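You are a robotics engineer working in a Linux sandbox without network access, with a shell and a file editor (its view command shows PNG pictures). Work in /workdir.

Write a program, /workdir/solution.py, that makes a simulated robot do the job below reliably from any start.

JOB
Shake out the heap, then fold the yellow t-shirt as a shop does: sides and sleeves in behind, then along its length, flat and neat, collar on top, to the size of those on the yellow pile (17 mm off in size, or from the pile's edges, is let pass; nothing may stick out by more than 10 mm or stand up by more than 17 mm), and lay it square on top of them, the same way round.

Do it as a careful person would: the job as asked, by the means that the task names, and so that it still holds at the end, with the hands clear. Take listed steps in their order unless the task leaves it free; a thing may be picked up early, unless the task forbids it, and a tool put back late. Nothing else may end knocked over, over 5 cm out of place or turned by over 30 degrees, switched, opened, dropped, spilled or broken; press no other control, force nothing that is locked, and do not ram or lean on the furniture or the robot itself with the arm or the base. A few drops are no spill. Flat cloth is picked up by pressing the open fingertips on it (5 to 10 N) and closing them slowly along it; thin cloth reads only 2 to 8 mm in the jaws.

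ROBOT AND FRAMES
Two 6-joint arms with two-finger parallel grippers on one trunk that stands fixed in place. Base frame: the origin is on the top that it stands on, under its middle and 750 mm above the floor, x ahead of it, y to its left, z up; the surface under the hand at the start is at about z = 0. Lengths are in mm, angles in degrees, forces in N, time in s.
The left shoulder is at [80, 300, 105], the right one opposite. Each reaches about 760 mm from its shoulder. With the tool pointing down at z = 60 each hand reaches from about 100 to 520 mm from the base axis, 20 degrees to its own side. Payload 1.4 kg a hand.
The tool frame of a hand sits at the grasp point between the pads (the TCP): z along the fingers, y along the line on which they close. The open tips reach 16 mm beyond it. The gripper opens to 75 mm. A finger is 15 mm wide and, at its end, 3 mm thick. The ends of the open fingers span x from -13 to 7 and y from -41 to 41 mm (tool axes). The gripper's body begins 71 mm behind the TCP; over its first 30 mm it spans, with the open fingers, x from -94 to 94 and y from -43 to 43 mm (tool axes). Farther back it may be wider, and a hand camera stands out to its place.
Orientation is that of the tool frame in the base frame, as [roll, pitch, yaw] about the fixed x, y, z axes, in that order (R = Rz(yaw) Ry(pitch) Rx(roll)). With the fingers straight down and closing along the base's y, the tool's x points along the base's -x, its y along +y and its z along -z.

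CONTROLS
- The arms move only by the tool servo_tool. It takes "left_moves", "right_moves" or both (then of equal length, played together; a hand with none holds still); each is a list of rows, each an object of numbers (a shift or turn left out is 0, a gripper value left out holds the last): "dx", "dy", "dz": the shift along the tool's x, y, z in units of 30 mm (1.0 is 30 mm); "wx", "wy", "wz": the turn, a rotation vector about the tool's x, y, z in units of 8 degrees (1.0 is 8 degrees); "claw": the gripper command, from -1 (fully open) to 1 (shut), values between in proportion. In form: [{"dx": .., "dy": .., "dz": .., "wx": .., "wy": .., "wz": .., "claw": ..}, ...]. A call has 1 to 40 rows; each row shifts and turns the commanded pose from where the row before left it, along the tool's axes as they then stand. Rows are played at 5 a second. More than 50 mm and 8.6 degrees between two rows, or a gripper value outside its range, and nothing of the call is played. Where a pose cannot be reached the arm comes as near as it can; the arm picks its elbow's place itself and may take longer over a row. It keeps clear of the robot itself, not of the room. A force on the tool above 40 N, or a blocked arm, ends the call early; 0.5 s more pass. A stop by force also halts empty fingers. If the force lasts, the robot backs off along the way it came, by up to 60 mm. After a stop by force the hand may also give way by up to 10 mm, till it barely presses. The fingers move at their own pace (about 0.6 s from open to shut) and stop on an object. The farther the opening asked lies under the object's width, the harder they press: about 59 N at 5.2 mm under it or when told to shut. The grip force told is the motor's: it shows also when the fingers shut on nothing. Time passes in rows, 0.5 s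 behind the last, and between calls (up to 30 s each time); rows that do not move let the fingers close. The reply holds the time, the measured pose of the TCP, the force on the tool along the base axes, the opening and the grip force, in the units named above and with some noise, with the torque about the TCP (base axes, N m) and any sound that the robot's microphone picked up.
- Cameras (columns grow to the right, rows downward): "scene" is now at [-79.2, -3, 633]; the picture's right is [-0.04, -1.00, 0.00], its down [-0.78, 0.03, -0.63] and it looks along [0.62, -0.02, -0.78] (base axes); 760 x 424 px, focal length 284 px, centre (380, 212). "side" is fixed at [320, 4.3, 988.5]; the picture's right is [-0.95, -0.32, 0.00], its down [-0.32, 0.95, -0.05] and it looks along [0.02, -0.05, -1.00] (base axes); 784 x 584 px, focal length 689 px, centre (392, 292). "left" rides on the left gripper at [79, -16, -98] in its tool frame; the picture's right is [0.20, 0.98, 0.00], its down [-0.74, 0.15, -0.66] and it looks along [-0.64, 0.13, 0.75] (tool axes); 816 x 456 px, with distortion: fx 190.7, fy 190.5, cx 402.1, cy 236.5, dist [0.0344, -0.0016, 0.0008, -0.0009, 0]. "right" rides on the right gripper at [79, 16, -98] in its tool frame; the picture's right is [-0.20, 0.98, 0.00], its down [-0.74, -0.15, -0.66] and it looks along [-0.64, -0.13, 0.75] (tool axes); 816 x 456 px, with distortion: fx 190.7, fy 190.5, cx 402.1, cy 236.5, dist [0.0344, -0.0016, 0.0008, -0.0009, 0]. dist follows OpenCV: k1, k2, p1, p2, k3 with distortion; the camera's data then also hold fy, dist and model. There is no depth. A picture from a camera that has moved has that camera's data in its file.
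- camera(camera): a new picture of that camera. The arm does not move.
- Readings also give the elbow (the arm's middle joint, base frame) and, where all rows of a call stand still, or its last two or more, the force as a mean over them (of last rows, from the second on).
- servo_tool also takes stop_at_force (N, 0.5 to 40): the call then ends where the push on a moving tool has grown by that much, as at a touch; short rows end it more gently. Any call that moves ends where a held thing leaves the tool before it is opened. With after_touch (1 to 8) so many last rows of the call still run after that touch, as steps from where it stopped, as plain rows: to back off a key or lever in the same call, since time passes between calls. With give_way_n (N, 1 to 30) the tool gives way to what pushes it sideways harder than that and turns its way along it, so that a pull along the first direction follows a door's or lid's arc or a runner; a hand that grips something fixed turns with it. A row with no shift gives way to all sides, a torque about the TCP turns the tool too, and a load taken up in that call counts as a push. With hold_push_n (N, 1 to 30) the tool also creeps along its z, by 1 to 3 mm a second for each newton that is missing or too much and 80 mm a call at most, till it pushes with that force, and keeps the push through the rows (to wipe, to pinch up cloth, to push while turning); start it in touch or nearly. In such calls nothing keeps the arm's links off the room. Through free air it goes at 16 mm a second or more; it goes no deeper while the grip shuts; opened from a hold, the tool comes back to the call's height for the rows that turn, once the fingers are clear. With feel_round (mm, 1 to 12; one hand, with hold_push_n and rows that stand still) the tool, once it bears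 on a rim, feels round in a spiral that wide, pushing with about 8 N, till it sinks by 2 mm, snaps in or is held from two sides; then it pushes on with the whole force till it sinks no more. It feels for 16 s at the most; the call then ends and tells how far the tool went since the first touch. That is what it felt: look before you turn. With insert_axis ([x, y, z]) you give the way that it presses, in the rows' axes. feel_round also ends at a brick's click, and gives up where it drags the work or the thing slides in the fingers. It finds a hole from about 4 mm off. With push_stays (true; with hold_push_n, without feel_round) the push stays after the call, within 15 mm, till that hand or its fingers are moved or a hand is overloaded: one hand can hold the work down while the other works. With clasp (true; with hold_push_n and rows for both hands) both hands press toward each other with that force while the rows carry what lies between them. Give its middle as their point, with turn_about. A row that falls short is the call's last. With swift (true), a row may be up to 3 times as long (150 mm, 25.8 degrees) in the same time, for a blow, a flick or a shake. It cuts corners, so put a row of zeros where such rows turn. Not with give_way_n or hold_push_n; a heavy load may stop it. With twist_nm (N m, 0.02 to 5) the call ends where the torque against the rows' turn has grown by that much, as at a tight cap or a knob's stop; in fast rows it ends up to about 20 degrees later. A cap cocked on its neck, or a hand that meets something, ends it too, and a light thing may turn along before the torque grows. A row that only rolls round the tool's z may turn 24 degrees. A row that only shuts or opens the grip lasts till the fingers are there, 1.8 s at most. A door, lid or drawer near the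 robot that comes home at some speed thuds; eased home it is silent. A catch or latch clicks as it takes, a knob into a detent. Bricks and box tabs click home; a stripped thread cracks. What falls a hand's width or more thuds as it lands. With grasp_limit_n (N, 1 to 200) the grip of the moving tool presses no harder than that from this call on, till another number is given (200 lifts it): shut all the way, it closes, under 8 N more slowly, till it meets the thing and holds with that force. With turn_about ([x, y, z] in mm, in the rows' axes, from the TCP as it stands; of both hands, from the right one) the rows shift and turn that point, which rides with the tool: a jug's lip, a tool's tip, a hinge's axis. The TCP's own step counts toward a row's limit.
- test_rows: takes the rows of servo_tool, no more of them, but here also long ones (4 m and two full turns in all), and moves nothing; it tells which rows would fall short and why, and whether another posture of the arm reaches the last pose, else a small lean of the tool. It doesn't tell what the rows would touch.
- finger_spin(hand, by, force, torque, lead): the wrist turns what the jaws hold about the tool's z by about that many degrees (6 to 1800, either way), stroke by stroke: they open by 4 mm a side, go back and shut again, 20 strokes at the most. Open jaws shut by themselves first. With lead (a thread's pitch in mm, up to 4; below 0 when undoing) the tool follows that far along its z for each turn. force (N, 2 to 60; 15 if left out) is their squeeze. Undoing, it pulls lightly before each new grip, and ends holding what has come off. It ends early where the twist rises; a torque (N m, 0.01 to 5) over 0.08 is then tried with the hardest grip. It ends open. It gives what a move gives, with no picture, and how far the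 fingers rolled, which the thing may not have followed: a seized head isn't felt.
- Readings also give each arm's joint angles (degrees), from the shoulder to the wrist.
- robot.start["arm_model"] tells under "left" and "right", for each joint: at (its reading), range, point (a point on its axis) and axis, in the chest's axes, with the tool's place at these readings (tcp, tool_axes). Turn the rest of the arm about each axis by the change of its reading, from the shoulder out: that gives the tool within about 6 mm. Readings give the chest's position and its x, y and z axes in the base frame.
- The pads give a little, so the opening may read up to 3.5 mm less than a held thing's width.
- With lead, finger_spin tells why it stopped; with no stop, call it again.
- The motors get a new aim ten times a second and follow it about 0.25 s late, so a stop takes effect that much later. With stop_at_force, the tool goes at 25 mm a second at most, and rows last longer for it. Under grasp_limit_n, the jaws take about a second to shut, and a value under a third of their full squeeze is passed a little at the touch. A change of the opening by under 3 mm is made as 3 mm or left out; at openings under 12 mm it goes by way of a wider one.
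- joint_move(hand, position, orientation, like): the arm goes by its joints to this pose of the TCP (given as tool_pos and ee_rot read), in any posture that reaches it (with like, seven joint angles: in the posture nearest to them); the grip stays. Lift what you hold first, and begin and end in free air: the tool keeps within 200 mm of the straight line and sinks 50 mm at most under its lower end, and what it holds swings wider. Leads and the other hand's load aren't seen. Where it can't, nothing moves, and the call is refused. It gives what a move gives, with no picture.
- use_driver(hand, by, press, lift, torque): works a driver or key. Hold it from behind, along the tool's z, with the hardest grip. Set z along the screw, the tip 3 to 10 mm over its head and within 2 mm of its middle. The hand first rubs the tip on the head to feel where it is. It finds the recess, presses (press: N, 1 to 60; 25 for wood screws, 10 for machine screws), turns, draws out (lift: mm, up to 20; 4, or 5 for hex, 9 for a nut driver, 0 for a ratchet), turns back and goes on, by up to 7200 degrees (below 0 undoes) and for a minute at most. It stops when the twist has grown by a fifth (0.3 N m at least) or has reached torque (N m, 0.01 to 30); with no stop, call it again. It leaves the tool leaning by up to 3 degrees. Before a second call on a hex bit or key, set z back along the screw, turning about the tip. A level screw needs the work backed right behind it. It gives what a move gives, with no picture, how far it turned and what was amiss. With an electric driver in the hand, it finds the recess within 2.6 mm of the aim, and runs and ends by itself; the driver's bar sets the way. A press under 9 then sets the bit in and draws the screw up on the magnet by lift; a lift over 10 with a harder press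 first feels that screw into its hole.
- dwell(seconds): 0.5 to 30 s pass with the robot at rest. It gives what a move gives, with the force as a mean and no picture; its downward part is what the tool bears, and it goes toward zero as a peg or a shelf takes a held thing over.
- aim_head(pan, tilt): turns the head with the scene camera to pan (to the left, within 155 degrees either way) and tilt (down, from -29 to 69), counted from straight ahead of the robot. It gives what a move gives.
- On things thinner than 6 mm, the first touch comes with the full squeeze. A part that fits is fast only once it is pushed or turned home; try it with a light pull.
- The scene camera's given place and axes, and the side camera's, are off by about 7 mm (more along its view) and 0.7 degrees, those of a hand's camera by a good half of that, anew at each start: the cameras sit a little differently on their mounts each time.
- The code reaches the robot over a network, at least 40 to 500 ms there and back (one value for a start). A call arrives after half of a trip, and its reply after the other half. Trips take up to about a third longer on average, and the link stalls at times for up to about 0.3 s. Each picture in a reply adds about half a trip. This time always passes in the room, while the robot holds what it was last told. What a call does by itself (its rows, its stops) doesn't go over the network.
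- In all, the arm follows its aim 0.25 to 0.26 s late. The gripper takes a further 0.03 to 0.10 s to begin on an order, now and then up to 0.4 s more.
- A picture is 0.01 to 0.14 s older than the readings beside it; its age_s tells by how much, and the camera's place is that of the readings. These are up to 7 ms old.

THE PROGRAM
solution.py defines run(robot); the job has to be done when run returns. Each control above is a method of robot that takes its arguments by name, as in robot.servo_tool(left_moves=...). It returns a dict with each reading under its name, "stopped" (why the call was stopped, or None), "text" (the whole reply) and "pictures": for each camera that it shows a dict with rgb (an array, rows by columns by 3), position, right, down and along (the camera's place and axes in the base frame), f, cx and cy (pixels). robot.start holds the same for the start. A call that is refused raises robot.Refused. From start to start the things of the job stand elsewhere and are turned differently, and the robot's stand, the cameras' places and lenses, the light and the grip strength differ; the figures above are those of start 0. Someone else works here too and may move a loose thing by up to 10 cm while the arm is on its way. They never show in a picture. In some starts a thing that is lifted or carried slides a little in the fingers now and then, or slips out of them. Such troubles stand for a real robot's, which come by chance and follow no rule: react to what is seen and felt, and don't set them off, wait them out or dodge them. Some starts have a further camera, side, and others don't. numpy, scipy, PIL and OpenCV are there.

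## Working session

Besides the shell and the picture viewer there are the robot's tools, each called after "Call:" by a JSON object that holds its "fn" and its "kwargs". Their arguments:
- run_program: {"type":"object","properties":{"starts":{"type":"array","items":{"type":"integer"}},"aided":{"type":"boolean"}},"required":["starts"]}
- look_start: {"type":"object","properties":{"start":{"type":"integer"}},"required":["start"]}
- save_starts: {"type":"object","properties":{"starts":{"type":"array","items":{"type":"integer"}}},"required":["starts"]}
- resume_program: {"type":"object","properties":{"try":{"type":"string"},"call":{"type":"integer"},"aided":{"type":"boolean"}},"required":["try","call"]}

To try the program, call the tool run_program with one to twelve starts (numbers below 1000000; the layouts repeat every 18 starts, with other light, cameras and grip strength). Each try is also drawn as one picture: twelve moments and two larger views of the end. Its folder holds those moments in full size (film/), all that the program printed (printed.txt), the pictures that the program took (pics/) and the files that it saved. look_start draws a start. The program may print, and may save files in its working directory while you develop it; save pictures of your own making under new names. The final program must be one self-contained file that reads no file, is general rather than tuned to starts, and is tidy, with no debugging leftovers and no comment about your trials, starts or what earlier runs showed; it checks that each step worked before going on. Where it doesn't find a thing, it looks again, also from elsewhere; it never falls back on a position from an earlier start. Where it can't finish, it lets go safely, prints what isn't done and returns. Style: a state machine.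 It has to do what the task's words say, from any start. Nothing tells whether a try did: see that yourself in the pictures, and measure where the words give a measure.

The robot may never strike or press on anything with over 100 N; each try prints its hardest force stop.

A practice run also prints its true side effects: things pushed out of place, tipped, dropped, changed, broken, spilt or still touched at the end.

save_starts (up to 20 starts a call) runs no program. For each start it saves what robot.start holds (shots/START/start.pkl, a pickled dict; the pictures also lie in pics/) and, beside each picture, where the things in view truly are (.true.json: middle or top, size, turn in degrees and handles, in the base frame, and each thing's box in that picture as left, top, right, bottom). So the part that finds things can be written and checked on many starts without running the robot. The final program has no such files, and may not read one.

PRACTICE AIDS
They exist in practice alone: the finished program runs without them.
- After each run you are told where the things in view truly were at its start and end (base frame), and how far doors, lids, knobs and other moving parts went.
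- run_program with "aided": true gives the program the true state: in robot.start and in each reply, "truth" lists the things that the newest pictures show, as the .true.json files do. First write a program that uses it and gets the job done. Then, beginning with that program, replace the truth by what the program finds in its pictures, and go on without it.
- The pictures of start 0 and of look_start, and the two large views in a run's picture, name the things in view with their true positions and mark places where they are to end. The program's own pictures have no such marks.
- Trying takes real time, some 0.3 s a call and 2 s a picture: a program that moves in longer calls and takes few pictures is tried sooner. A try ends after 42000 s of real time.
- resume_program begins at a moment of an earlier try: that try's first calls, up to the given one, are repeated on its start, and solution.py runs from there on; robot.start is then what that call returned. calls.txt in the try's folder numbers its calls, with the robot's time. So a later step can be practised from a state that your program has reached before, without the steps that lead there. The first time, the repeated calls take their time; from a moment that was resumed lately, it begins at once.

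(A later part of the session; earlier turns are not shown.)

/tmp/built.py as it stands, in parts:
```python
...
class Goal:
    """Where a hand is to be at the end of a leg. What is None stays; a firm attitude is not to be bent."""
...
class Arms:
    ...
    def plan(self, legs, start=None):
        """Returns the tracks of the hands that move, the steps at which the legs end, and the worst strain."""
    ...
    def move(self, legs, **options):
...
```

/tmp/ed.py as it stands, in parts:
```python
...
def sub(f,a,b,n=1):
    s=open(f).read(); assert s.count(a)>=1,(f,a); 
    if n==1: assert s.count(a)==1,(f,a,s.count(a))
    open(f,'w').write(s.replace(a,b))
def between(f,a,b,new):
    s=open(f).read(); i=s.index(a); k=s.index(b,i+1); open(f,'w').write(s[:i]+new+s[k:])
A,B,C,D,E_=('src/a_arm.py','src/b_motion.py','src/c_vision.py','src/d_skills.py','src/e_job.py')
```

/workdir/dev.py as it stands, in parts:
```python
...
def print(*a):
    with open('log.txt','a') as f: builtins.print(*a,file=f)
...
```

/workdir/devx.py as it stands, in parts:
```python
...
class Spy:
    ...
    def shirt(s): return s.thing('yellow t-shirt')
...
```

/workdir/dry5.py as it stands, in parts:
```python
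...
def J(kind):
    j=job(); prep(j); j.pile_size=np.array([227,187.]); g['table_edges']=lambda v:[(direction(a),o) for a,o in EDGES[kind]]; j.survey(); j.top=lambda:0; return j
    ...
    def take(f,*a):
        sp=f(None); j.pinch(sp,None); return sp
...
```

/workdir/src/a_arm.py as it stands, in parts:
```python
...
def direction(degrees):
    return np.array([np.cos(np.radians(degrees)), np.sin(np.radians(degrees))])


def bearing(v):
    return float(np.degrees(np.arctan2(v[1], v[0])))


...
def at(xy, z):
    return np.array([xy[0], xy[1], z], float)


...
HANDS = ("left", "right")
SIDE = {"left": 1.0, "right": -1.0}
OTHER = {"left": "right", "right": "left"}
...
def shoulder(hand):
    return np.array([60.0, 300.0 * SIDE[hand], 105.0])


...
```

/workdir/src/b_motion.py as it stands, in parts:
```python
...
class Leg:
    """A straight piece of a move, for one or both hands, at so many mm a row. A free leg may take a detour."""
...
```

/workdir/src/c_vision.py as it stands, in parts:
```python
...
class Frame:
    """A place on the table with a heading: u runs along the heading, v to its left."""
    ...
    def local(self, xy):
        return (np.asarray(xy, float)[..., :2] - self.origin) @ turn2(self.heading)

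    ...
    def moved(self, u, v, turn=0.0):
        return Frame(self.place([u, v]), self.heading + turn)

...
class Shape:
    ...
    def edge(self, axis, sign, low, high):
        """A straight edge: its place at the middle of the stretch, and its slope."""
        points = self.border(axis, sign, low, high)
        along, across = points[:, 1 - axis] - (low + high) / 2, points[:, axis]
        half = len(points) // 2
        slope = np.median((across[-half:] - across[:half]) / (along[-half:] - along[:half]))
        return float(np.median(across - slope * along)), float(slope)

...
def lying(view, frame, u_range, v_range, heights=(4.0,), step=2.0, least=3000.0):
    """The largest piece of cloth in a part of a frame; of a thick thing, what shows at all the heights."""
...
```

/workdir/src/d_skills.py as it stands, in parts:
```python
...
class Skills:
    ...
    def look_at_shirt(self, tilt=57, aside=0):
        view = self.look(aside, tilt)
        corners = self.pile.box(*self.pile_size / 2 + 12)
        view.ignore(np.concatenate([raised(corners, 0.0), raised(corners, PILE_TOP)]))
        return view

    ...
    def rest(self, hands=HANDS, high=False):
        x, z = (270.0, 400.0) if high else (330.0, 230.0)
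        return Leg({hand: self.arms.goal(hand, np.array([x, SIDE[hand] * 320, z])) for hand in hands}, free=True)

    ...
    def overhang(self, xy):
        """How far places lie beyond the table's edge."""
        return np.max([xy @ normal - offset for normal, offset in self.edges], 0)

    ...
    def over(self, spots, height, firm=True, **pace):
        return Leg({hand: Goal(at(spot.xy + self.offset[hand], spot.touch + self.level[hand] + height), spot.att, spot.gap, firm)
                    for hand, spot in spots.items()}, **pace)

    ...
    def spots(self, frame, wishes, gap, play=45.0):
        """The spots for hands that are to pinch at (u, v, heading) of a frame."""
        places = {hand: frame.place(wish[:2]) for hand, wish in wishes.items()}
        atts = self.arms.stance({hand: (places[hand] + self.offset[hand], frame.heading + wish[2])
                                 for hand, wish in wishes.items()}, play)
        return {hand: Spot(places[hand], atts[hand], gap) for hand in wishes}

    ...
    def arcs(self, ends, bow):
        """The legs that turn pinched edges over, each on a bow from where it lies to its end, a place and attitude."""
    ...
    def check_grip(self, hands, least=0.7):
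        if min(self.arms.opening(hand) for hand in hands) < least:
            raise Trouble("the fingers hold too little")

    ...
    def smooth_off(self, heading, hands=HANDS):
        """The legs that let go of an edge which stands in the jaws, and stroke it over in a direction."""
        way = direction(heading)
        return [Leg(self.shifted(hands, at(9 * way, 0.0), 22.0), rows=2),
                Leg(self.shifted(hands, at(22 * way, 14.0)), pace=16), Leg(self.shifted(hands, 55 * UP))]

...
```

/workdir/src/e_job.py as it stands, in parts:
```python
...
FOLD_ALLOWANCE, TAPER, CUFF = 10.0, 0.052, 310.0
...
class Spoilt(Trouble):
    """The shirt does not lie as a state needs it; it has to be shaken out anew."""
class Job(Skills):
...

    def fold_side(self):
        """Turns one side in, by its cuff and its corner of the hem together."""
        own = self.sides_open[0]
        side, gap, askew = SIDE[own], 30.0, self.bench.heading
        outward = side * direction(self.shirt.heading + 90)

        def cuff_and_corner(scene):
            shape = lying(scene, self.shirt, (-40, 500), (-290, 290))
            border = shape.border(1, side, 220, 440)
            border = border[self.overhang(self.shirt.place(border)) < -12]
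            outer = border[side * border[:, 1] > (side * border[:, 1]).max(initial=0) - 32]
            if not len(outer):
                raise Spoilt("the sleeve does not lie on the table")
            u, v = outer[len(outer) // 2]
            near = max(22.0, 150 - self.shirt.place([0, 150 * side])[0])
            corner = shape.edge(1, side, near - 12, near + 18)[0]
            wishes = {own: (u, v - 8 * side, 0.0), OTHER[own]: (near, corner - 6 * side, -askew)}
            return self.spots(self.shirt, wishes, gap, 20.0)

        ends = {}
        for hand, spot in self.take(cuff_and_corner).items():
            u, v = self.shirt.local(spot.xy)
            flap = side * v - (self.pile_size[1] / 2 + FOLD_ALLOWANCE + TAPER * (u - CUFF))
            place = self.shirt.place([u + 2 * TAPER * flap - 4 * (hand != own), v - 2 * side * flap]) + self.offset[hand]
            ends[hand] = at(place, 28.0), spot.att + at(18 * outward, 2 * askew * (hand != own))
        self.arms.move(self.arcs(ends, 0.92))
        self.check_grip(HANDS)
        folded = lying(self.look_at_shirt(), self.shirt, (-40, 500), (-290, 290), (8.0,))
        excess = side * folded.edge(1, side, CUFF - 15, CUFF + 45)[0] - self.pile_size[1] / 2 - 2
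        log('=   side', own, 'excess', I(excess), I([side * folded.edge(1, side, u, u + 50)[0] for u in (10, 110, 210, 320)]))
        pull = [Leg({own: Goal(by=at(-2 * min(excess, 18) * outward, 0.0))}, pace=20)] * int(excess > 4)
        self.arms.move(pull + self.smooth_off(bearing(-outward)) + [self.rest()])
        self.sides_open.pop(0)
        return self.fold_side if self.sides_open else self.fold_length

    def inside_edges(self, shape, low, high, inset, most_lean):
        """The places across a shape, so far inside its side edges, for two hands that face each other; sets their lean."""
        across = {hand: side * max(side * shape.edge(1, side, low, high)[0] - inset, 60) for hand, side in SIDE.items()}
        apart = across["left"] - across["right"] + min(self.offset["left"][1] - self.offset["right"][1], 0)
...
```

```bash
cd /workdir && sed -n 270,530p src/e_job.py
```

```text
        self.arms.move(self.arcs(ends, 0.92))
        self.check_grip(HANDS)
        folded = lying(self.look_at_shirt(), self.shirt, (-40, 500), (-290, 290), (8.0,))
        excess = side * folded.edge(1, side, CUFF - 15, CUFF + 45)[0] - self.pile_size[1] / 2 - 2
        log('=   side', own, 'excess', I(excess), I([side * folded.edge(1, side, u, u + 50)[0] for u in (10, 110, 210, 320)]))
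        pull = [Leg({own: Goal(by=at(-2 * min(excess, 18) * outward, 0.0))}, pace=20)] * int(excess > 4)
        self.arms.move(pull + self.smooth_off(bearing(-outward)) + [self.rest()])
        self.sides_open.pop(0)
        return self.fold_side if self.sides_open else self.fold_length

    def inside_edges(self, shape, low, high, inset, most_lean):
        """The places across a shape, so far inside its side edges, for two hands that face each other; sets their lean."""
        across = {hand: side * max(side * shape.edge(1, side, low, high)[0] - inset, 60) for hand, side in SIDE.items()}
        apart = across["left"] - across["right"] + min(self.offset["left"][1] - self.offset["right"][1], 0)
        self.lean = np.clip(30 + 0.7 * (68 - apart / 2), 26, most_lean)
        return across

    def hem_ends(self, scene):
        """The spots on the hem of the strip, in the middle of the sides that are turned in on it."""
        strip = Spread(scene, self.shirt, 8.0)
        log('=   strip', I([strip.length, strip.half, strip.frame.heading]), I(strip.frame.origin), [I([strip.shape.edge(1, side, u, u + 50)[0] for side in (1, -1)]) for u in (10, 110, 210, 320)])
        if abs(2 * strip.half + 10 - self.pile_size[1]) > 25:
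            raise Spoilt("the sides are not folded in as they should be")
        self.shirt, self.steps_done, spots = strip.frame, 2, {}
        for hand, v in self.inside_edges(strip.shape, 14, 50, 20.0, 42.0).items():
            u = strip.shape.edge(0, -1, *sorted([v - 24 * SIDE[hand], v]))[0] + 10
            att = attitude(strip.frame.heading - 108 * SIDE[hand], self.lean + 2)
            spots[hand] = Spot(strip.frame.place([u, v]), att, 38.0, (4.0, 10.0))
        return spots

    def shoulder_corner(self, hand, frame, guess):
        """Where the shoulder end and the side edge of the strip lie, as a hand that is over them sees it."""
        side = SIDE[hand]
        shape = lying(self.picture(hand), frame, (guess - 130, guess + 100), sorted([10 * side, 160 * side]),
                      (7.0 + self.level[hand],))
        v = shape.edge(1, side, guess - 110, guess - 60)[0]
        return np.array([shape.edge(0, 1, *sorted([v - 45 * side, v - 15 * side]))[0], v])

    def fold_length(self):
        """Takes the hem, with the sides that are turned in on it, and lays it on the shoulders."""
        spots, arms = self.take(self.hem_ends, 2.3), self.arms
        frames = {hand: Frame(self.shirt.origin + self.offset[hand], self.shirt.heading) for hand in HANDS}
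        across = {hand: frames[hand].local(arms.tcp(hand))[1] + 3 * SIDE[hand] for hand in HANDS}
        atts = {hand: facing(self.shirt, hand, 97, 0, self.lean) for hand in HANDS}
        shift, end, skew = 0.0, 355.0, 0.0

        def carried(u, z, atts=atts):
            return Leg({hand: Goal(frames[hand].point(u + SIDE[hand] * skew, across[hand] + shift, z + self.level[hand]), atts[hand])
                        for hand in HANDS}, pace=35)

        legs = [carried(16, 60, {hand: spots[hand].att for hand in HANDS}), carried(28, 140), carried(42, 212),
                carried(130, 208), carried(200, 165), carried(247, 120)]
        for way_on in (((-52, 100), (-24, 72)), ((0, 46),)):
            arms.move(legs)
            self.check_grip(HANDS)
            self.side()
            corners = np.array([self.shoulder_corner(hand, frames[hand], end) for hand in HANDS])
            log('=   corners', I(corners), 'across', I(list(across.values())))
            end, shift = np.clip(corners[:, 0].mean() + 3, 280, 400), np.clip(corners[:, 1].mean(), -15, 15)
            skew = np.clip(0.3 * (corners[0, 0] - corners[1, 0]), -7, 7)
            legs = [carried(end + u, z) for u, z in way_on]
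        arms.move(legs + self.smooth_off(self.shirt.heading) + [self.rest()])
        self.shirt = self.shirt.moved(end - 80, 0, 180)
        return self.flatten

    def flatten(self):
        """Pats the folded shirt flat, from its middle to its open end."""
        frame = self.shirt = Folded(self.look_at_shirt(), self.shirt, (4.0, 16.0)).frame
        rows = [[frame.place([u, side * v]) for v in (-45, 45)] for u, side in ((35, 1), (-8, -1), (-50, 1), (-90, -1))]
        self.pat("right", np.concatenate(rows), frame.heading + 200, 9.0)
        return self.check_folded

    def check_folded(self):
        """The folded shirt has to be of the pile's size, with straight sides."""
        folded = Folded(self.look_at_shirt(), self.shirt, (4.0, 16.0))
        misfit = np.array([folded.length, folded.width]) + ROUNDED_EDGES - self.pile_size
        bulge = max(folded.shape.bulge(1, side, -75, 75) for side in (1, -1))
        log('=   bundle', I([folded.length, folded.width, folded.frame.heading]), I(folded.frame.origin), 'misfit', I(misfit), 'bulge', I(bulge))
        if abs(misfit).max() > 30 or bulge > 20:
            raise Spoilt("the folded shirt is not neat or not of the pile's size")
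        self.shirt, self.steps_done = folded.frame, 3
        return self.fetch_tray

    # Stacking

    def fetch_tray(self):
        """Slides the tray next to the folded shirt, where both hands reach the pile."""
        self.find_pile()
        edge = self.bench.local(self.shirt.box(*self.pile_size / 2))[:, 1].min()
        u, v = self.bench.local(BESIDE)
        target = self.bench.moved(u, min(v, edge - 12 - TRAY_MARGIN - self.pile_size[1] / 2))
        if self.pile.near(target, 20, 8):
            return self.sight_pile
        self.slide_tray(target)
        return self.fetch_tray

    def feel_pile(self, hand, bare):
        """Sets a hand's shut fingertips on the bare pile, where the head sees them; keeps that hand's offset there."""
        arms, side, grid = self.arms, SIDE[hand], raster((-70.0, 105.0), (-82.0, 82.0), 1.0)
        place, points = self.pile.place([10, 52 * side]), raised(self.pile.place(grid), PILE_TOP)
        att = arms.leaned_clear(hand, at(place, PILE_TOP + 50), pitched(self.pile, hand, 30, 10), radial(hand, place))
        spots = {hand: Spot(place, att, 0.0, floor=PILE_TOP, scoop=np.zeros(3))}
        for _ in range(3):
            arms.move([self.over(spots, HOVER + 45, False, free=True)])
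            self.press(spots)
            view, corner = self.picture("scene"), arms.tcp(hand) + arms.frame(hand) @ [6, 0, TIP]
            finger = pieces(view.sample(view.light, points) < 0.48 * bare.sample(bare.light, points), 60)
            arms.move([Leg(self.shifted(spots, 70 * UP))])
            if not finger:
                break
            seen = self.pile.place(Shape(finger[0], grid).tip((-1, -0.4 * side), 2.0))
            self.offset[hand] = corner[:2] - seen
            log('=   felt', hand, I(self.offset[hand]), I(self.level[hand]), 'seen', I(self.pile.local(seen)))
            if np.linalg.norm(seen - self.pile.place([5, 55 * side])) < 22:
                return arms.move([self.rest(spots)])
        raise Trouble("the fingertips are not seen on the pile")

    def sight_pile(self):
        """Looks at the bare pile from above, and has each hand learn where it reads the pile's top."""
        scene, on_table = self.find_pile()[0], (self.offset, self.level)
        self.bare = Folded(self.look_from_above(), self.pile, (PILE_TOP - 13,))
        self.offset, self.level = dict.fromkeys(HANDS, np.zeros(2)), dict.fromkeys(HANDS, 0.0)
        for hand in HANDS[::-1]:
            self.feel_pile(hand, scene)
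        self.on_pile, (self.offset, self.level) = (self.offset, self.level), on_table
        return self.stack

    def fold_ends(self, scene):
        """The spots from which one finger scoops the fold up against the other, which comes down behind it."""
        self.shirt = Folded(scene, self.shirt, (4.0, 16.0)).frame
        frame, spots = self.shirt.moved(0, 0, 180), {}
        shape = lying(scene, frame, (-170, 170), (-150, 150), (5.0, 14.0))
        ahead, down = direction(SCOOP_PITCH)
        scoop = at((SCOOP_END - SCOOP_START - ahead * SCOOP_GAP / 2) * direction(frame.heading), -down * (SCOOP_GAP / 2 - 10))
        for hand, v in self.inside_edges(shape, -85, -45, 24.0, 32.0).items():
            nose = shape.edge(0, -1, *sorted([v - 20 * SIDE[hand], v + 5 * SIDE[hand]]))[0]
            place = frame.place([nose + SCOOP_START + ahead * SCOOP_GAP / 2 - down * TIP, v])
            spots[hand] = Spot(place, pitched(frame, hand, self.lean, SCOOP_PITCH), SCOOP_GAP, (5.0, 14.0), 0.0,
                               frame.place([nose + 10, v + 8 * SIDE[hand]]), scoop)
            log('=   fold end', I([nose, v]))
        return spots

    def stack(self):
        """Lifts the shirt by its fold, and draws it onto the pile from the collar's end, face up."""
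        arms, half = self.arms, self.pile_size[0] / 2
        self.take(self.fold_ends, 4.4)
        shirt = self.shirt.moved(0, 0, 180)
        across = {hand: shirt.local(arms.tcp(hand)[:2] - self.offset[hand])[1] + 3 * SIDE[hand] for hand in HANDS}
        log('=   across', I(list(across.values())))

        def holding(frame, u, z, pitch, pace=35):
            return Leg({hand: Goal(frame.point(u, across[hand], z) + at(self.offset[hand], self.level[hand]),
                                   pitched(frame, hand, self.lean, pitch)) for hand in HANDS}, pace=pace)

        lift = [holding(shirt, *step) for step in ((-80, 55, 30, 25), (-10, 165, 30), (15, 275, 45))]
        self.offset, self.level = self.on_pile
        arms.move(lift + [holding(self.pile, -half - 10, 275, 58, 28)])
        self.check_grip(HANDS)
        self.side()
        way_down = ((-half - 5, 245, 52, 18), (-half + 60, 222, 42, 25), (0, 180, 28, 30), (half - 85, 122, 15, 30),
                    (half - 60, 82, 12, 15))
        arms.move([holding(self.pile, *step) for step in way_down])
        self.check_grip(HANDS)
        self.side()
        arms.move(self.smooth_off(self.pile.heading) + [self.rest()])
        return self.flatten_stack

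    def flatten_stack(self):
        """Pats the shirt flat on the pile."""
        log('=   top', self.top())
        for row in ([(85, 0), (85, 55), (85, -55)], [(35, -45), (35, 45), (-15, 45), (-15, -45)], [(-65, -50), (-65, 50)],
                    [(100, 55), (100, 0), (100, -55)], [(60, -45), (60, 45), (10, 45), (10, -45), (-40, -45), (-40, 45)]):
            self.pat("right", self.pile.place(row), self.pile.heading + 10, PILE_TOP + 11)
            log('=   top', self.top())
        self.arms.move([self.rest(["left"], high=True)])
        return self.check_stack

    def check_stack(self):
        """Seen from above, the shirt has to lie face up, with its edges over those of the pile."""
        bare = self.bare
        shape = lying(self.look_from_above(), bare.frame, (-170, 170), (-150, 150), (PILE_TOP + 12,), 1.5)
        self.arms.move([self.rest(high=True)])
        if shape.print_area < 0.6 * bare.shape.print_area:
            raise Spoilt("the shirt does not lie face up")
        half_length, half_width = (np.array([bare.length, bare.width]) + ROUNDED_EDGES) / 2
        over = [side * shape.edge(1, side, u, u + 50)[0] - half_width for side in (1, -1) for u in (-85, 45)]
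        over += [shape.edge(0, 1, v, v + 50)[0] - half_length for v in (-75, 25)] + [-shape.extent(0)[0] - half_length]
        bulge = max(shape.bulge(1, 1, -75, 75), shape.bulge(1, -1, -75, 75), shape.bulge(0, 1, -60, 60))
        log('=   stacked', 'bare', I([bare.length, bare.width]), 'print', I(shape.marks.mean(0) - bare.shape.marks.mean(0)), 'over', I(over), 'bulge', I(bulge))
        if max(over) > 16 or bulge > 10:
            raise Spoilt("the shirt does not lie square on the pile")
        self.steps_done = 4
        return self.return_tray

    def return_tray(self):
        """Slides the tray back to where it stood."""
        if self.home is not None:
            self.find_pile()
            if not self.pile.near(self.home, 25, 15):
                self.slide_tray(self.home)
                return self.return_tray
            self.home = None
        return None

    # Starting over

    def clear_pile(self):
        """Lifts the shirt away from the tray or off the pile, and lets it down on the table."""
        self.arms.move([self.rest(high=True)])
        try:
            place, heights = lying(self.look_at_shirt(), self.pile, (-400, 400), (-400, 500), (15.0,), 4.0, 9000).core(), (30.0, 6.0)
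        except Trouble:
            place, heights = self.pile.origin, (PILE_TOP + 12, PILE_TOP + 2)
        hand = "left" if place[1] > -60 else "right"
        self.grab(hand, place, heights)
        self.arms.move([Leg({hand: self.arms.goal(hand, at(place, 300))})])
        self.let_go()
        return self.park_tray

    # Running

    def recover(self, state, trouble, failures):
        """The state to go on from after a trouble."""
        print(f"{state.__name__}: {trouble}")
        shaking = state in (self.hang, self.stretch, self.trade, self.lay_lower_edge, self.turn_over, self.take_hem, self.spread)
        holding = self.holding_hands()
        if shaking and len(holding) == 1 and not isinstance(trouble, Spoilt):
            self.holder = holding[0]
            return self.hang
        self.let_go()
        if shaking and not isinstance(trouble, Spoilt):
            return self.park_tray
        repeatable = state not in (self.fold_side, self.fold_length, self.stack) and not isinstance(trouble, Spoilt)
        if repeatable and failures % 3:
            return state
        if state in (self.survey, self.return_tray):
            return None
        self.steps_done, self.attempts = 0, self.attempts + 1
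        if self.pile is None or self.attempts > MOST_ATTEMPTS or self.arms.reading["t"] > LAST_START:
            return self.return_tray
        on_tray = state in (self.park_tray, self.fetch_tray, self.sight_pile, self.stack, self.flatten_stack,
                            self.check_stack)
        return self.clear_pile if on_tray else self.park_tray

    def run(self):
        state, troubles = self.survey, []
        while state is not None and len(troubles) < MOST_TROUBLES and self.arms.reading["t"] < TIME_LIMIT:
            try:
                state = self.step(state)
            except (Trouble, self.robot.Refused) as trouble:
                troubles.append(state)
                state = self.recover(state, trouble, troubles.count(state))
        if state is not None:
            self.let_go()
        undone = STEPS[self.steps_done:] + ("putting the tray back",) * (self.home is not None)
        print("not done: " + ", ".join(undone) if undone else "done: the shirt lies folded on the pile")

    def step(self, state):
        return state()
```

```bash
cd /workdir && cat devx.py dry5.py build.py; cat /tmp/ed.py; cat ov.py
```

```text
import json, time, os, builtins, glob, pickle, traceback
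for _f in sorted(glob.glob('/workdir/src/[a-z]_*.py')): exec(compile(open(_f).read(),_f,'exec'))
np.set_printoptions(precision=1, suppress=True, linewidth=200)
def log(*a):
    with open('log.txt','a') as f: builtins.print(*a,file=f)
def variant(): return int(os.getcwd().split('start')[-1].split('_')[0])
def I(v): return np.round(v).astype(int).tolist()
class Spy:
    """logs every call of the robot"""
    def __init__(s,robot): s._r=robot; s.start=robot.start; s.Refused=robot.Refused; s.t0=time.time(); s.truth=robot.start.get('truth'); s.tag=''; s.arms=None; s.n=0; s.cpu=0; s.t=0
    def thing(s,name):
        for t in s.truth or []:
            if t['name']==name: return t
    def shirt(s): return s.thing('yellow t-shirt')
    def __getattr__(s,name):
        f=getattr(s._r,name)
        def g(**k):
            cpu=time.process_time()-s.cpu; r=f(**k); s.n+=1; s.cpu=time.process_time(); s.t=r.get('t',s.t)
            if r.get('truth'): s.truth=r['truth']
            o=f" #{s.n} [{time.time()-s.t0:.0f}s t={r.get('t','')}] {'' if name=='servo_tool' else name} {k.get('camera','')}{s.tag} {r['stopped'] or ''}"; s.tag=''
            if name=='servo_tool':
                for h in HANDS:
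                    if h+'_moves' in k:
                        p=np.array(r[h+'_tool_pos']); o+=f" | {h[0]}{len(k[h+'_moves'])} {I(p)}"+(f" e{I(p-s.arms.pos[h])} a{I(s.arms.att[h])}" if s.arms else '')+f" F{I(r[h+'_wrist_force'])} g{r[h+'_finger_gap']}/{r[h+'_grip_force']:.0f}"
                ex=[l for l in r['text'].split('\n') if not l.startswith(('stops so far','t:','left_','right_','chest','head pan','left joints allow','right joints allow'))]
                if ex: o+="\n   >> "+" / ".join(ex)[:400]
            t=s.shirt()
            if t and name=='camera' and k['camera'] in ('scene','side'): o+=f" {I(t['own_corners'])} n{I(t['neck'])} open {t['lies_open']} top {t['top_z']}"
            log(o.replace(', ',',')); return r
        return g
def slot(n):
    """a distinct number for each of the runs started together"""
    for i in range(n):
        try:
            os.close(os.open(f'/workdir/slots/{i}',os.O_CREAT|os.O_EXCL)); return i
        except FileExistsError: pass
    return 0

class Stop(Exception): pass
SIDE_AFTER=('check_spread','fold_length','flatten','check_folded','check_stack')
class Dev(Job):
    """the job with logging; stops before a named state or after so many troubles"""
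    stop_at=None; max_troubles=3; limit=330; unfold_limit=1e9
    def __init__(s,robot):
        r=Spy(robot); super().__init__(r); r.arms=s.arms; s.r=r; s.troubles=0
    def step(s,state):
        n=state.__name__; log(f'= {n} t={s.r.t} #{s.r.n}')
        if n in SIDE_AFTER: s.side()
        if n in ('check_folded','check_stack','fold_length','return_tray'): s.truths()
        if n==s.stop_at or s.r.t>s.limit or (s.r.t>s.unfold_limit and n in ('hang','trade','grab_heap')): raise Stop()
        return state()
    def truths(s):
        for t in s.r.truth or []:
            if 'yellow' in t['name'] or 'tray' in t['name']: log('    TRUTH',json.dumps({k:v for k,v in t.items() if k!='box'}))
    def side(s):
        try: s.r.camera(camera='side')
        except s.r.Refused: pass
    def top(s):
        s.r.camera(camera='scene'); t=s.r.shirt(); return t and (t['top_z'],I(np.array(t['corners'])[:,2]))
    def peek(s,hands=False):
        s.side(); s.r.camera(camera='scene')
        if hands: s.r.camera(camera='left'); s.r.camera(camera='right')
    def recover(s,state,trouble,k):
        log('= TROUBLE',type(trouble).__name__,trouble,'| line',[f.name for f in traceback.extract_tb(trouble.__traceback__)][3:]); s.troubles+=1
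        if s.troubles>=s.max_troubles: raise Stop()
        return super().recover(state,trouble,k)
    def look_at_hanging(s,hands):
        sh=super().look_at_hanging(hands); log(f'=   hang area {sh.area/1000:.0f}k print {sh.print_area:.0f} at {I(sh.marks.mean(0)) if len(sh.marks) else None} depths {I(sh.depths())} half {s.half_span:.0f} tilt/dep/w/over/mid {I([sh.tilt,sh.depth,sh.breadth,sh.overhang,sh.middle])}'); return sh
    def match(s,hand,view,scene,spot):
        d=super().match(hand,view,scene,spot); log(f'    match {hand} {I(spot.xy)} offset {I(s.offset[hand])} level {s.level[hand]:.0f} moved {d:.0f}'); return d
    def go(s,first=None):
        if first: s.survey=getattr(s,first)
        try: s.run()
        except Stop: log('= STOP')
        except Exception: log('= CRASH',traceback.format_exc())
        log(f'= END t={s.r.t} real {time.time()-s.r.t0:.0f}')
def resumed(robot,pile=(337,-446,6)):
    j=Dev(robot); j.pile=Frame(pile[:2],pile[2]); j.pile_size=np.array([224,186.])
    j.edges=[(direction(a),o) for a,o in ((0,555),(90,425),(180,200),(-90,900))]; j.arms.walls=j.edges[1:3]
    return j
def guarded(f):
    def g(robot):
        try: f(robot)
        except Exception: log('= CRASH',traceback.format_exc())
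    return g
def resumed_from(robot,run):
    """a Dev whose table edges and pile come from the pictures of an earlier run"""
    import sys; sys.path.insert(0,'/workdir')
    from vis import load
    j=Dev(robot); fs=sorted(glob.glob(f'/workdir/runs/{run}/pics/*_scene.png')); fs=[f for f in fs if '000_' not in f]
    it=iter(fs[:3]); j.look=lambda *a:View(load(next(it))); j.survey(); del j.look
    n=sum(l.startswith('= park_tray') for l in open(f'/workdir/runs/{run}/log.txt'))
    for k,f in enumerate(fs[3:3+min(n,2)]):
        v=View(load(f)); g=pile_guess(v); found=Folded(v,g,(PILE_TOP-6,RIM_TOP)); j.pile=found.frame; j.pile_size=np.array([found.length+4,found.width])
        if k==0 and n>1: j.home=j.pile
    log('edges',[(round(bearing(e[0])),e[1]) for e in j.edges],'pile',I(j.pile.origin),round(j.pile.heading),j.pile_size)
    return j
exec(open('/workdir/dry4.py').read().split("if __name__=='__main__':\n for")[0])
g=globals(); realFolded=Folded
EDGES={'plain':((0,555),(90,425),(180,190),(-90,900)),'slant':((-45,895),(45,398),(135,428),(-135,350))}
def J(kind):
    j=job(); prep(j); j.pile_size=np.array([227,187.]); g['table_edges']=lambda v:[(direction(a),o) for a,o in EDGES[kind]]; j.survey(); j.top=lambda:0; return j
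for kind in sys.argv[1:] or EDGES:
    j=J(kind); B=j.bench; print('=====',kind,I(B.origin),B.heading)
    for half,tilt,dep in ((240,0,215),(225,4,260),(150,0,420),(165,30,390),(165,-30,330),(220,0,340),(220,20,400),(190,-24,300)):
        j=J(kind); j.arms.move([j.abreast(400,half,490)]); j.half_span=half; j.drape=D(tilt=tilt,middle=-2*tilt,depth=dep)
        show(f'lay {half} {tilt} {dep}',j,j.lay_lower_edge)
    for holder in HANDS:
      for L in (200,320,520):
        j=J(kind); j.holder=holder; j.holds_end=True; j.arms.move([Leg({holder:Goal(np.array([300,50*SIDE[holder],30.]),attitude(-40*SIDE[holder]),0.)},free=True)])
        j.look_at_hanging=lambda h:D(t=(0,550-L)); j.take=tip_take(j,20,30); show(f'hang {holder} {L}',j,j.hang)
        if L>400:
            j.tauten=lambda *a:j.arms.move([j.abreast(400,230,490)]) or 230; show('  stretch',j,j.stretch); show('  trade',j,j.trade)
    for name in ('turn_over','spread'):
        j=J(kind); j.arms.gap=dict(left=0.,right=0.); j.arms.move([j.along_hem(BASE,420,146,490,82)]); j.half_span=146; show(name,j,getattr(j,name))
    for fr in (Frame((330,-110),66),Frame((330,0),0),B.moved(122,0)):
        j=J(kind); sp=j.spots(fr,{h:(0,SIDE[h]*142,-90*SIDE[h]) for h in HANDS},34.)
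        j.take=lambda f:j.pinch(sp,None); j.half_span=142; j.look_at_hanging=lambda h:D(depths=lambda:[0],print_depth=lambda:None)
        show(f'take {I(fr.origin)} {fr.heading} {[I(s.att) for s in sp.values()]}',j,j.take_hem)
    def take(f,*a):
        sp=f(None); j.pinch(sp,None); return sp
    for reach in (180,220):
        j=J(kind); j.shirt=B.moved(130,0); j.sides_open=list(HANDS); j.take=take
        g['lying']=lambda *a:D(border=lambda ax,sg,*k:np.array([[u,sg*reach] for u in range(240,340,5)],float),edge=lambda ax,sg,lo,hi:[(158 if lo<100 else 110)*sg])
        show(f'side {reach}',j,j.fold_side); show('side',j,j.fold_side)
    for hx,hy,off,e in ((120,12,((3,-20),(0,-10)),80),(135,0,((0,0),(0,0)),78),(125,-10,((-12,-8),(-10,12)),80),(135,0,((5,10),(5,-10)),82)):
        j=J(kind); j.shirt=B.moved(hx,hy,1); j.offset={h:np.array(o,float) for h,o in zip(HANDS,off)}
        g['Spread']=lambda sc,f,h:D(frame=f,length=430,half=88,shape=D(edge=lambda ax,sg,*k:[e*sg if ax else 0]))
        j.take=take; j.shoulder_corner=lambda h,f,g:np.array([358,92*SIDE[h]])
        show(f'len {off}',j,j.fold_length)
    for o in ((372,0,188),(405,-10,175)):
        j=J(kind); j.shirt=B.moved(*o); g['Folded']=lambda sc,f,h:D(frame=f); show('flatten',j,j.flatten)
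        j.pile=B.moved(*PARKED); j.sight_rim=lambda:(j.arms.move([Leg(j.rim_goal(j.pile,150,10,22.)),Leg(j.rim_goal(j.pile,70,6))]),j.pile)[1]
        j.arms.move([j.rest(high=True)]); show('slide',j,lambda:j.slide_tray(B.moved(B.local(BESIDE)[0],-225,1)))
        j.find_pile=lambda:(D(light=0,sample=lambda *a:np.ones((175,164))),None); j.picture=lambda c:D(light=0,sample=lambda *a:np.zeros((175,164)))
        j.arms.move([j.rest(high=True)]); realShape=Shape; g['Shape']=lambda *a:D(tip=lambda w,d:np.array([5,-55*np.sign(w[1])])); show('sight',j,j.sight_pile); g['Shape']=realShape
        g['lying']=lambda *a:D(edge=lambda ax,sg,*k:[88*sg if ax else -108]); j.take=take
        show('stack',j,j.stack); show('pats',j,j.flatten_stack); show('above',j,lambda:(j.look_from_above(),j.arms.move([j.rest(high=True)])))
"""builds the self-contained program: build.py [target]"""
import glob,re,sys
src=''.join(open(f).read() for f in sorted(glob.glob('/workdir/src/[a-z]_*.py')))
src=''.join(l for l in src.splitlines(True) if not re.match(r"\s*(log\(|self\.side\(\))",l))
src=src.replace('state = self.step(state)','state = state()')
src=src[:src.index('\n    def step(self, state):')]+'\n\ndef run(robot):\n    Job(robot).run()\n'
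compile(src,'solution.py','exec')
open(sys.argv[1] if len(sys.argv)>1 else '/workdir/solution.py','w').write(src)
print(len(src.splitlines()),'lines; longest',max(map(len,src.splitlines())))
import re
def sub(f,a,b,n=1):
    s=open(f).read(); assert s.count(a)>=1,(f,a); 
    if n==1: assert s.count(a)==1,(f,a,s.count(a))
    open(f,'w').write(s.replace(a,b))
def between(f,a,b,new):
    s=open(f).read(); i=s.index(a); k=s.index(b,i+1); open(f,'w').write(s[:i]+new+s[k:])
A,B,C,D,E_=('src/a_arm.py','src/b_motion.py','src/c_vision.py','src/d_skills.py','src/e_job.py')
import sys,glob,re
for d in sorted(glob.glob(f'runs/{sys.argv[1]}_start*'),key=lambda d:int(d.split('start')[-1])):
    n=d.split('start')[-1]
    if len(sys.argv)>2 and n not in sys.argv[2].split(','): continue
    o=['']
    for l in open(d+'/log.txt'):
        if not l.startswith('='): continue
        l=l[1:].strip()
        if l.startswith('hang area'):
            m=re.search(r'print (\d+).*half (\d+) tilt/dep/w/over/mid (.*)',l); t=eval(m[3])
            if o[-1].startswith(('hang','trade')): o[-1]+="(L%d)"%max(eval(re.search(r"depths (.*?])",l)[1]))
            else: o[-1]+=f'(h{m[2]} t{t[0]} d{t[1]} w{t[2]} o{t[3]}'+(' P' if int(m[1])>2000 else '')+')'
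        elif l.startswith('TROUBLE'): o.append('!!'+l.split(' ',2)[2].split('|')[0].strip()[:28]+'!!')
        elif l.startswith('retry'): o.append('r:'+l.split()[2][:7])
        elif re.match(r'\w+ t=',l):
            s=l.split()[0]
            if s in ('choose_regrip','survey'): continue
            o.append(s+('@'+l.split('t=')[1].split('.')[0] if s in('grab_heap','spread','fold_side','take_hem','END','stack') else ''))
        else: o.append(l[:200])
    print(n,' '.join(o)); print()
```

```bash
cd /workdir && cat dry4.py | head -60; time python dry5.py slant
```

```text
exec(open('/workdir/dry2.py').read().split("if __name__")[0])
import fake
class Floor(Fake):
    floor=14.
    def rd(s):
        d=super().rd()
        for h in s.p:
            f=s.floor[h] if isinstance(s.floor,dict) else s.floor
            d[h+'_tool_pos'][2]=max(d[h+'_tool_pos'][2],f)
        return d
Fake=Floor
def prep(j):
    j.side=lambda:None; j.peek=lambda *a:None; j.look=lambda *a:None; j.picture=lambda *a:None; j.match=lambda *a:0
    pr=j.press
    def press(spots):
        j.robot.floor={h:spots[h].touch if h in spots else 0 for h in HANDS}; g=pr(spots); j.robot.floor=0; return g
    j.press=press
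    mv=j.arms.move
    def move(legs,**k): mv(legs,**k); notes.append(str([I(j.arms.att[h]) for h in HANDS]).replace(' ',''))
    if VERB: j.arms.move=move
VERB=0
if __name__=='__main__':
 for hx,hy,off in ((120,12,((3,-20),(0,-10))),(120,0,((0,0),(0,0))),(112,-10,((-12,-8),(-10,8))),(135,0,((5,10),(5,-10)))):
    j=job(); prep(j); j.pile=Frame((392,-225),1); j.pile_size=np.array([227,187.]); j.shirt=Frame((hx,hy),1)
    j.offset={h:np.array(o,float) for h,o in zip(HANDS,off)}
    globals()['Spread']=lambda sc,f,h:D(frame=f,length=430,half=88,shape=D(edge=lambda ax,sg,*k:[82*sg if ax else 0]))
    def take(f,*a):
        sp=f(None); j.pinch(sp,None); return sp
    j.take=take; j.shoulder_corner=lambda h,f,g:np.array([358,92*SIDE[h]])
    show('len',j,j.fold_length)
    j.find_pile=lambda:(None,D(frame=j.pile,shape=D(marks=np.array([[45,0]]))))
    j.offset={h:np.array(o,float) for h,o in zip(HANDS,off)}
    show('sight',j,j.sight_pile)
    j.shirt=Frame((hx+272,5),181)
    g=globals(); g['Folded']=lambda sc,f,h:D(frame=f); g['lying']=lambda *a:D(edge=lambda ax,sg,*k:[88*sg if ax else -108])
    j.take=lambda f,*a:j.pinch(f(None),None)
    show('stack',j,j.stack)
 j=job(); prep(j); j.arms.gap=dict(left=0.,right=0.); j.arms.move([j.along_hem(420,146,490,82)]); j.half_span=146; show('spread',j,j.spread)
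===== slant [28, -123] 15.0
lay 240 0 215 6.7s
lay 225 4 260 6.3s
lay 150 0 420 8.1s
lay 165 30 390 7.3s STRAIN 1.41 [right 25/34 [232, -81, 498, 88, 112, 100] slack 23 body 127]
lay 165 -30 330 7.3s
lay 220 0 340 7.5s
lay 220 20 400 6.7s STRAIN 1.51 [right 19/34 [232, -154, 500, 121, 103, -8] slack -4 body 95] STRAIN 2.06 [right 14/35 [276, -154, 547, 138, 94, 32] slack -7 body 152] STRAIN 1.72 [right 24/33 [280, -154, 500, 119, 79, -14] slack 25 body 123]
lay 190 -24 300 6.9s
hang left 200 16.2s
hang left 320 15.8s
hang left 520 13.0s
  stretch 5.9s
  trade 14.0s
hang right 200 15.6s
hang right 320 15.4s
hang right 520 13.0s
  stretch 5.9s
  trade 13.2s
turn_over 16.1s
spread 11.2s
take [330, -110] 66.0 [[0, 0, -24], [4, -3, 136]] 13.3s
take [330, 0] 0.0 [[0, 0, -90], [0, 0, 90]] 10.3s
take [146, -92] 15.0 [[0, 0, -45], [-3, -10, 75]] 11.1s STRAIN 0.68 [right 4/5 [183, -229, 15, -3, -10, 75] slack 32 body 6] STRAIN 0.68 [right 0/4 [183, -229, 15, -3, -10, 75] slack 32 body 6]
side 180 11.7s
side 0.0s STRAIN 2.09 STRAIN 2.09 STRAIN 2.09 STRAIN 2.09 TROUBLE no clear way for the arm
side 220 12.3s
side 0.0s STRAIN 1.79 STRAIN 1.79 STRAIN 1.79 STRAIN 1.79 TROUBLE no clear way for the arm
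len ((3, -20), (0, -10)) 17.0s STRAIN 0.78 [right 4/5 [167, -146, 12, -23, 34, 124] slack 24 body 4] STRAIN 0.78 [right 0/4 [167, -146, 12, -23, 34, 124] slack 24 body 4]
len ((0, 0), (0, 0)) 17.0s
len ((-12, -8), (-10, 12)) 17.2s STRAIN 0.71 [right 5/6 [168, -144, 12, -25, 36, 124] slack 21 body 5] STRAIN 0.71 [right 0/4 [168, -144, 12, -25, 36, 124] slack 21 body 5]
len ((5, 10), (5, -10)) 16.8s
flatten 15.6s
slide 9.8s
sight 22.7s
stack 19.6s
pats 44.4s
above 5.6s
flatten 15.4s
slide 9.8s
sight 22.7s
stack 19.2s
pats 44.4s
above 5.6s
real	0m12.947s
user	0m10.483s
sys	0m2.274s
```

```bash
cd /workdir && cp -r src /tmp/src_bak_064 && python - <<'EOF'
exec(open('/tmp/ed.py').read())
between(E_,"    def fold_side(self):","    def inside_edges",'''    def fold_side(self):
        """Turns one side in, by its cuff and its corner of the hem together."""
        own = self.sides_open[0]
        side = SIDE[own]
        outward = side * direction(self.shirt.heading + 90)
        at_hem = own if side * self.shirt.place([20, 150 * side])[1] > 200 else OTHER[own]
        at_cuff = OTHER[at_hem]

        def cuff_and_corner(scene):
            shape = lying(scene, self.shirt, (-40, 500), (-290, 290))
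            border = shape.border(1, side, 220, 440)
            border = border[self.overhang(self.shirt.place(border)) < -12]
            outer = border[side * border[:, 1] > (side * border[:, 1]).max(initial=0) - 32]
            if not len(outer):
                raise Spoilt("the sleeve does not lie on the table")
            u, v = outer[len(outer) // 2]
            near = max(22.0, 150 - self.shirt.place([0, 150 * side])[0])
            corner = shape.edge(1, side, near - 12, near + 18)[0]
            wishes = {at_cuff: (u, v - 8 * side, 0.0), at_hem: (near, corner - 6 * side, 0.0)}
            return self.spots(self.shirt, wishes, 30.0, 20.0)

        ends = {}
        for hand, spot in self.take(cuff_and_corner).items():
            u, v = self.shirt.local(spot.xy)
            flap = side * v - (self.pile_size[1] / 2 + FOLD_ALLOWANCE + TAPER * (u - CUFF))
            place = self.shirt.place([u + 2 * TAPER * flap - 4 * (hand == at_hem), v - 2 * side * flap])
            ends[hand] = at(place + self.offset[hand], 28.0), spot.att + at(18 * outward, 0.0)
        self.arms.move(self.arcs(ends, 0.92))
        self.check_grip(HANDS)
        folded = lying(self.look_at_shirt(), self.shirt, (-40, 500), (-290, 290), (8.0,))
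        excess = side * folded.edge(1, side, CUFF - 15, CUFF + 45)[0] - self.pile_size[1] / 2 - 2
        log('=   side', own, 'excess', I(excess), I([side * folded.edge(1, side, u, u + 50)[0] for u in (10, 110, 210, 320)]))
        pull = [Leg({at_cuff: Goal(by=at(-2 * min(excess, 18) * outward, 0.0))}, pace=20)] * int(excess > 4)
        self.arms.move(pull + self.smooth_off(bearing(-outward)) + [self.rest()])
        self.sides_open.pop(0)
        return self.fold_side if self.sides_open else self.fold_length

''')
EOF
python dry5.py | grep -E "^(=|side|len|take)"
```

```text
===== plain [0, 0] 0.0
take [330, -110] 66.0 [[0, 0, -24], [4, -3, 136]] 13.3s
take [330, 0] 0.0 [[0, 0, -90], [0, 0, 90]] 10.3s
take [122, 0] 0.0 [[-3, 4, -60], [7, 7, 45]] 9.9s
side 180 12.5s
side 12.7s
side 220 13.1s
side 13.7s
len ((3, -20), (0, -10)) 16.2s
len ((0, 0), (0, 0)) 16.4s STRAIN 0.47 [left 29/30 [144, 60, 49, -11, -36, -107] slack 33 body 52]
len ((-12, -8), (-10, 12)) 16.6s
len ((5, 10), (5, -10)) 16.2s STRAIN 0.58 [left 28/29 [149, 72, 49, -11, -35, -107] slack 33 body 57]
===== slant [28, -123] 15.0
take [330, -110] 66.0 [[0, 0, -24], [4, -3, 136]] 13.3s
take [330, 0] 0.0 [[0, 0, -90], [0, 0, 90]] 10.3s
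take [146, -92] 15.0 [[0, 0, -45], [-3, -10, 75]] 11.1s STRAIN 0.68 [right 4/5 [183, -229, 15, -3, -10, 75] slack 32 body 6] STRAIN 0.68 [right 0/4 [183, -229, 15, -3, -10, 75] slack 32 body 6]
side 180 11.9s
side 3.3s STRAIN 2.23 [left 5/6 [478, -181, -9, 50, -4, -5] slack 2 body 121] [right 5/6 [214, -231, 14, 20, -2, -5] slack 24 body 11] TROUBLE no clear way for the arm
side 220 12.7s
side 0.0s STRAIN 1.37 [left 46/47 [489, -220, 48, 56, -12, -5] slack -3 body 112] STRAIN 1.37 [left 56/57 [489, -220, 48, 56, -12, -5] slack -3 body 112] STRAIN 1.37 [left 61/62 [489, -220, 48, 56, -12, -5] slack -3 body 112] STRAIN 1.37 [left 56/57 [489, -220, 48, 56, -12, -5] slack -3 body 112] TROUBLE no clear way for the arm
len ((3, -20), (0, -10)) 17.0s STRAIN 0.78 [right 4/5 [167, -146, 12, -23, 34, 124] slack 24 body 4] STRAIN 0.78 [right 0/4 [167, -146, 12, -23, 34, 124] slack 24 body 4]
len ((0, 0), (0, 0)) 17.0s
len ((-12, -8), (-10, 12)) 17.2s STRAIN 0.71 [right 5/6 [168, -144, 12, -25, 36, 124] slack 21 body 5] STRAIN 0.71 [right 0/4 [168, -144, 12, -25, 36, 124] slack 21 body 5]
len ((5, 10), (5, -10)) 16.8s
```

```bash
cd /workdir && cat > /tmp/scan.py <<'EOF'
import sys; sys.argv=['x','none']
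src=open('/workdir/dry5.py').read().split("for kind in sys.argv")[0]
exec(src)
def worst(j,spots,side,shirt):
    a=j.arms; w=0
    legs=[j.over(spots,HOVER+45,False,free=True),j.over(spots,HOVER)]
    try: a.move(legs)
    except Blocked: return 9
    give={h:np.linalg.norm(s.xy-shoulder(h)[:2])/22-2 for h,s in spots.items()}
    w=a.plan([Leg({h:Goal(at(s.xy,s.touch-0.3*give[h]),firm=True) for h,s in spots.items()})])[2]
    return w
for t,px,py in ((15,405,-22),(15,405,-10),(15,415,-35),(10,400,-30),(10,400,-45),(5,395,-45),(5,395,-60),(20,405,-10),(20,410,0),(25,410,10)):
    B=Frame((px,py),t).moved(-390,0); j=J('slant')
    ov=j.overhang(B.place([[375,175],[415,200],[455,225],[545,150]]))
    out=[]
    for swap in (0,1):
      for near,ask in ((22,0),(22,-15),(45,-15),(22,-30)):
        if swap and ask: continue
        r=[]
        for reach in (180,220):
            j=J('slant'); sh=B.moved(128,0)
            hem,cuff=('right','left') if swap else ('left','right')
            sp=j.spots(sh,{cuff:(290,-(reach-8),0.),hem:(near,-152,ask)},30.,20.)
            r.append(round(worst(j,sp,-1,sh),1))
        out.append(f'{"S" if swap else "N"}{near}/{ask}:{r}')
    print(t,px,py,'over',I(ov),'hem corners',I(B.place([[150,152],[150,-152]])),*out)
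EOF
python /tmp/scan.py
```

```text
15 405 -22 over [-53, -6, 42, 82] hem corners [[134, 63], [213, -231]] N22/0:[0.5, 0.4] N22/-15:[9, 9] N45/-15:[9, 9] N22/-30:[9, 9] S22/0:[1.2, 9]
15 405 -10 over [-44, 3, 50, 91] hem corners [[134, 75], [213, -219]] N22/0:[0.3, 0.0] N22/-15:[9, 9] N45/-15:[9, 9] N22/-30:[9, 9] S22/0:[1.2, 1.6]
15 415 -35 over [-55, -8, 39, 80] hem corners [[144, 50], [223, -244]] N22/0:[9, 0.1] N22/-15:[9, 9] N45/-15:[9, 9] N22/-30:[9, 9] S22/0:[1.6, 2.0]
10 400 -30 over [-48, -1, 46, 77] hem corners [[137, 78], [190, -221]] N22/0:[0.7, 0.5] N22/-15:[9, 9] N45/-15:[9, 9] N22/-30:[9, 9] S22/0:[1.2, 1.6]
10 400 -45 over [-59, -12, 35, 66] hem corners [[137, 63], [190, -236]] N22/0:[0.9, 0.6] N22/-15:[9, 9] N45/-15:[9, 9] N22/-30:[9, 0.9] S22/0:[1.3, 9]
5 395 -45 over [-50, -3, 44, 65] hem corners [[143, 86], [169, -217]] N22/0:[9, 0.9] N22/-15:[1.3, 1.0] N45/-15:[9, 9] N22/-30:[1.5, 1.5] S22/0:[1.2, 1.7]
5 395 -60 over [-60, -13, 33, 54] hem corners [[143, 71], [169, -232]] N22/0:[9, 9] N22/-15:[9, 1.9] N45/-15:[9, 1.4] N22/-30:[9, 9] S22/0:[1.3, 9]
20 405 -10 over [-58, -12, 35, 85] hem corners [[127, 51], [231, -235]] N22/0:[0.4, 0.0] N22/-15:[9, 9] N45/-15:[9, 9] N22/-30:[9, 9] S22/0:[1.2, 9]
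20 410 0 over [-48, -1, 46, 96] hem corners [[132, 61], [236, -225]] N22/0:[9, 0.3] N22/-15:[9, 9] N45/-15:[9, 9] N22/-30:[9, 9] S22/0:[1.2, 2.0]
25 410 10 over [-55, -9, 37, 96] hem corners [[128, 46], [257, -229]] N22/0:[0.6, 0.4] N22/-15:[9, 9] N45/-15:[9, 9] N22/-30:[9, 9] S22/0:[1.2, 1.9]
```

```bash
cd /workdir && python - <<'EOF'
exec(open('/tmp/ed.py').read())
sub(E_,'''        own = self.sides_open[0]
        side = SIDE[own]
        outward = side * direction(self.shirt.heading + 90)
        at_hem = own if side * self.shirt.place([20, 150 * side])[1] > 200 else OTHER[own]
        at_cuff = OTHER[at_hem]
''','''        at_cuff = self.sides_open[0]
        at_hem, side = OTHER[at_cuff], SIDE[at_cuff]
        outward = side * direction(self.shirt.heading + 90)
''')
sub(E_,"log('=   side', own,","log('=   side', at_cuff,")
EOF
python dry5.py slant| grep -E "^(=|side|len|take)"
```

```text
===== slant [28, -123] 15.0
take [330, -110] 66.0 [[0, 0, -24], [4, -3, 136]] 13.3s
take [330, 0] 0.0 [[0, 0, -90], [0, 0, 90]] 10.3s
take [146, -92] 15.0 [[0, 0, -45], [-3, -10, 75]] 11.1s STRAIN 0.68 [right 4/5 [183, -229, 15, -3, -10, 75] slack 32 body 6] STRAIN 0.68 [right 0/4 [183, -229, 15, -3, -10, 75] slack 32 body 6]
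side 180 11.9s
side 14.7s STRAIN 0.94 [left 2/6 [214, -231, 34, -7, -11, 35] slack 0 body 40]
side 220 12.7s
side 15.9s STRAIN 0.94 [left 2/6 [214, -231, 34, -7, -11, 35] slack 0 body 40] STRAIN 0.91 STRAIN 0.80 STRAIN 0.72 STRAIN 0.72
len ((3, -20), (0, -10)) 17.0s STRAIN 0.78 [right 4/5 [167, -146, 12, -23, 34, 124] slack 24 body 4] STRAIN 0.78 [right 0/4 [167, -146, 12, -23, 34, 124] slack 24 body 4]
len ((0, 0), (0, 0)) 17.0s
len ((-12, -8), (-10, 12)) 17.2s STRAIN 0.71 [right 5/6 [168, -144, 12, -25, 36, 124] slack 21 body 5] STRAIN 0.71 [right 0/4 [168, -144, 12, -25, 36, 124] slack 21 body 5]
len ((5, 10), (5, -10)) 16.8s
```

```bash
cd /workdir && cp src/e_job.py /tmp/e_tmp.py && python - <<'EOF'
exec(open('/tmp/ed.py').read())
sub(E_,"at_hem: (near, corner - 6 * side, 0.0)}","at_hem: (near, corner - 6 * side, 180.0*(side<0))}")
EOF
python dry5.py | grep -E "^(=|side)"; cp /tmp/e_tmp.py src/e_job.py
```

```text
===== plain [0, 0] 0.0
side 180 12.5s
side 27.8s
side 220 13.1s
side 27.8s
===== slant [28, -123] 15.0
side 180 11.9s
side 4.7s STRAIN 2.01 [left 5/6 [214, -231, -5, -41, -29, -145] slack 5 body 59] TROUBLE no clear way for the arm
side 220 12.7s
side 4.7s STRAIN 2.01 [left 5/6 [214, -231, -5, -41, -29, -145] slack 5 body 59] TROUBLE no clear way for the arm
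```

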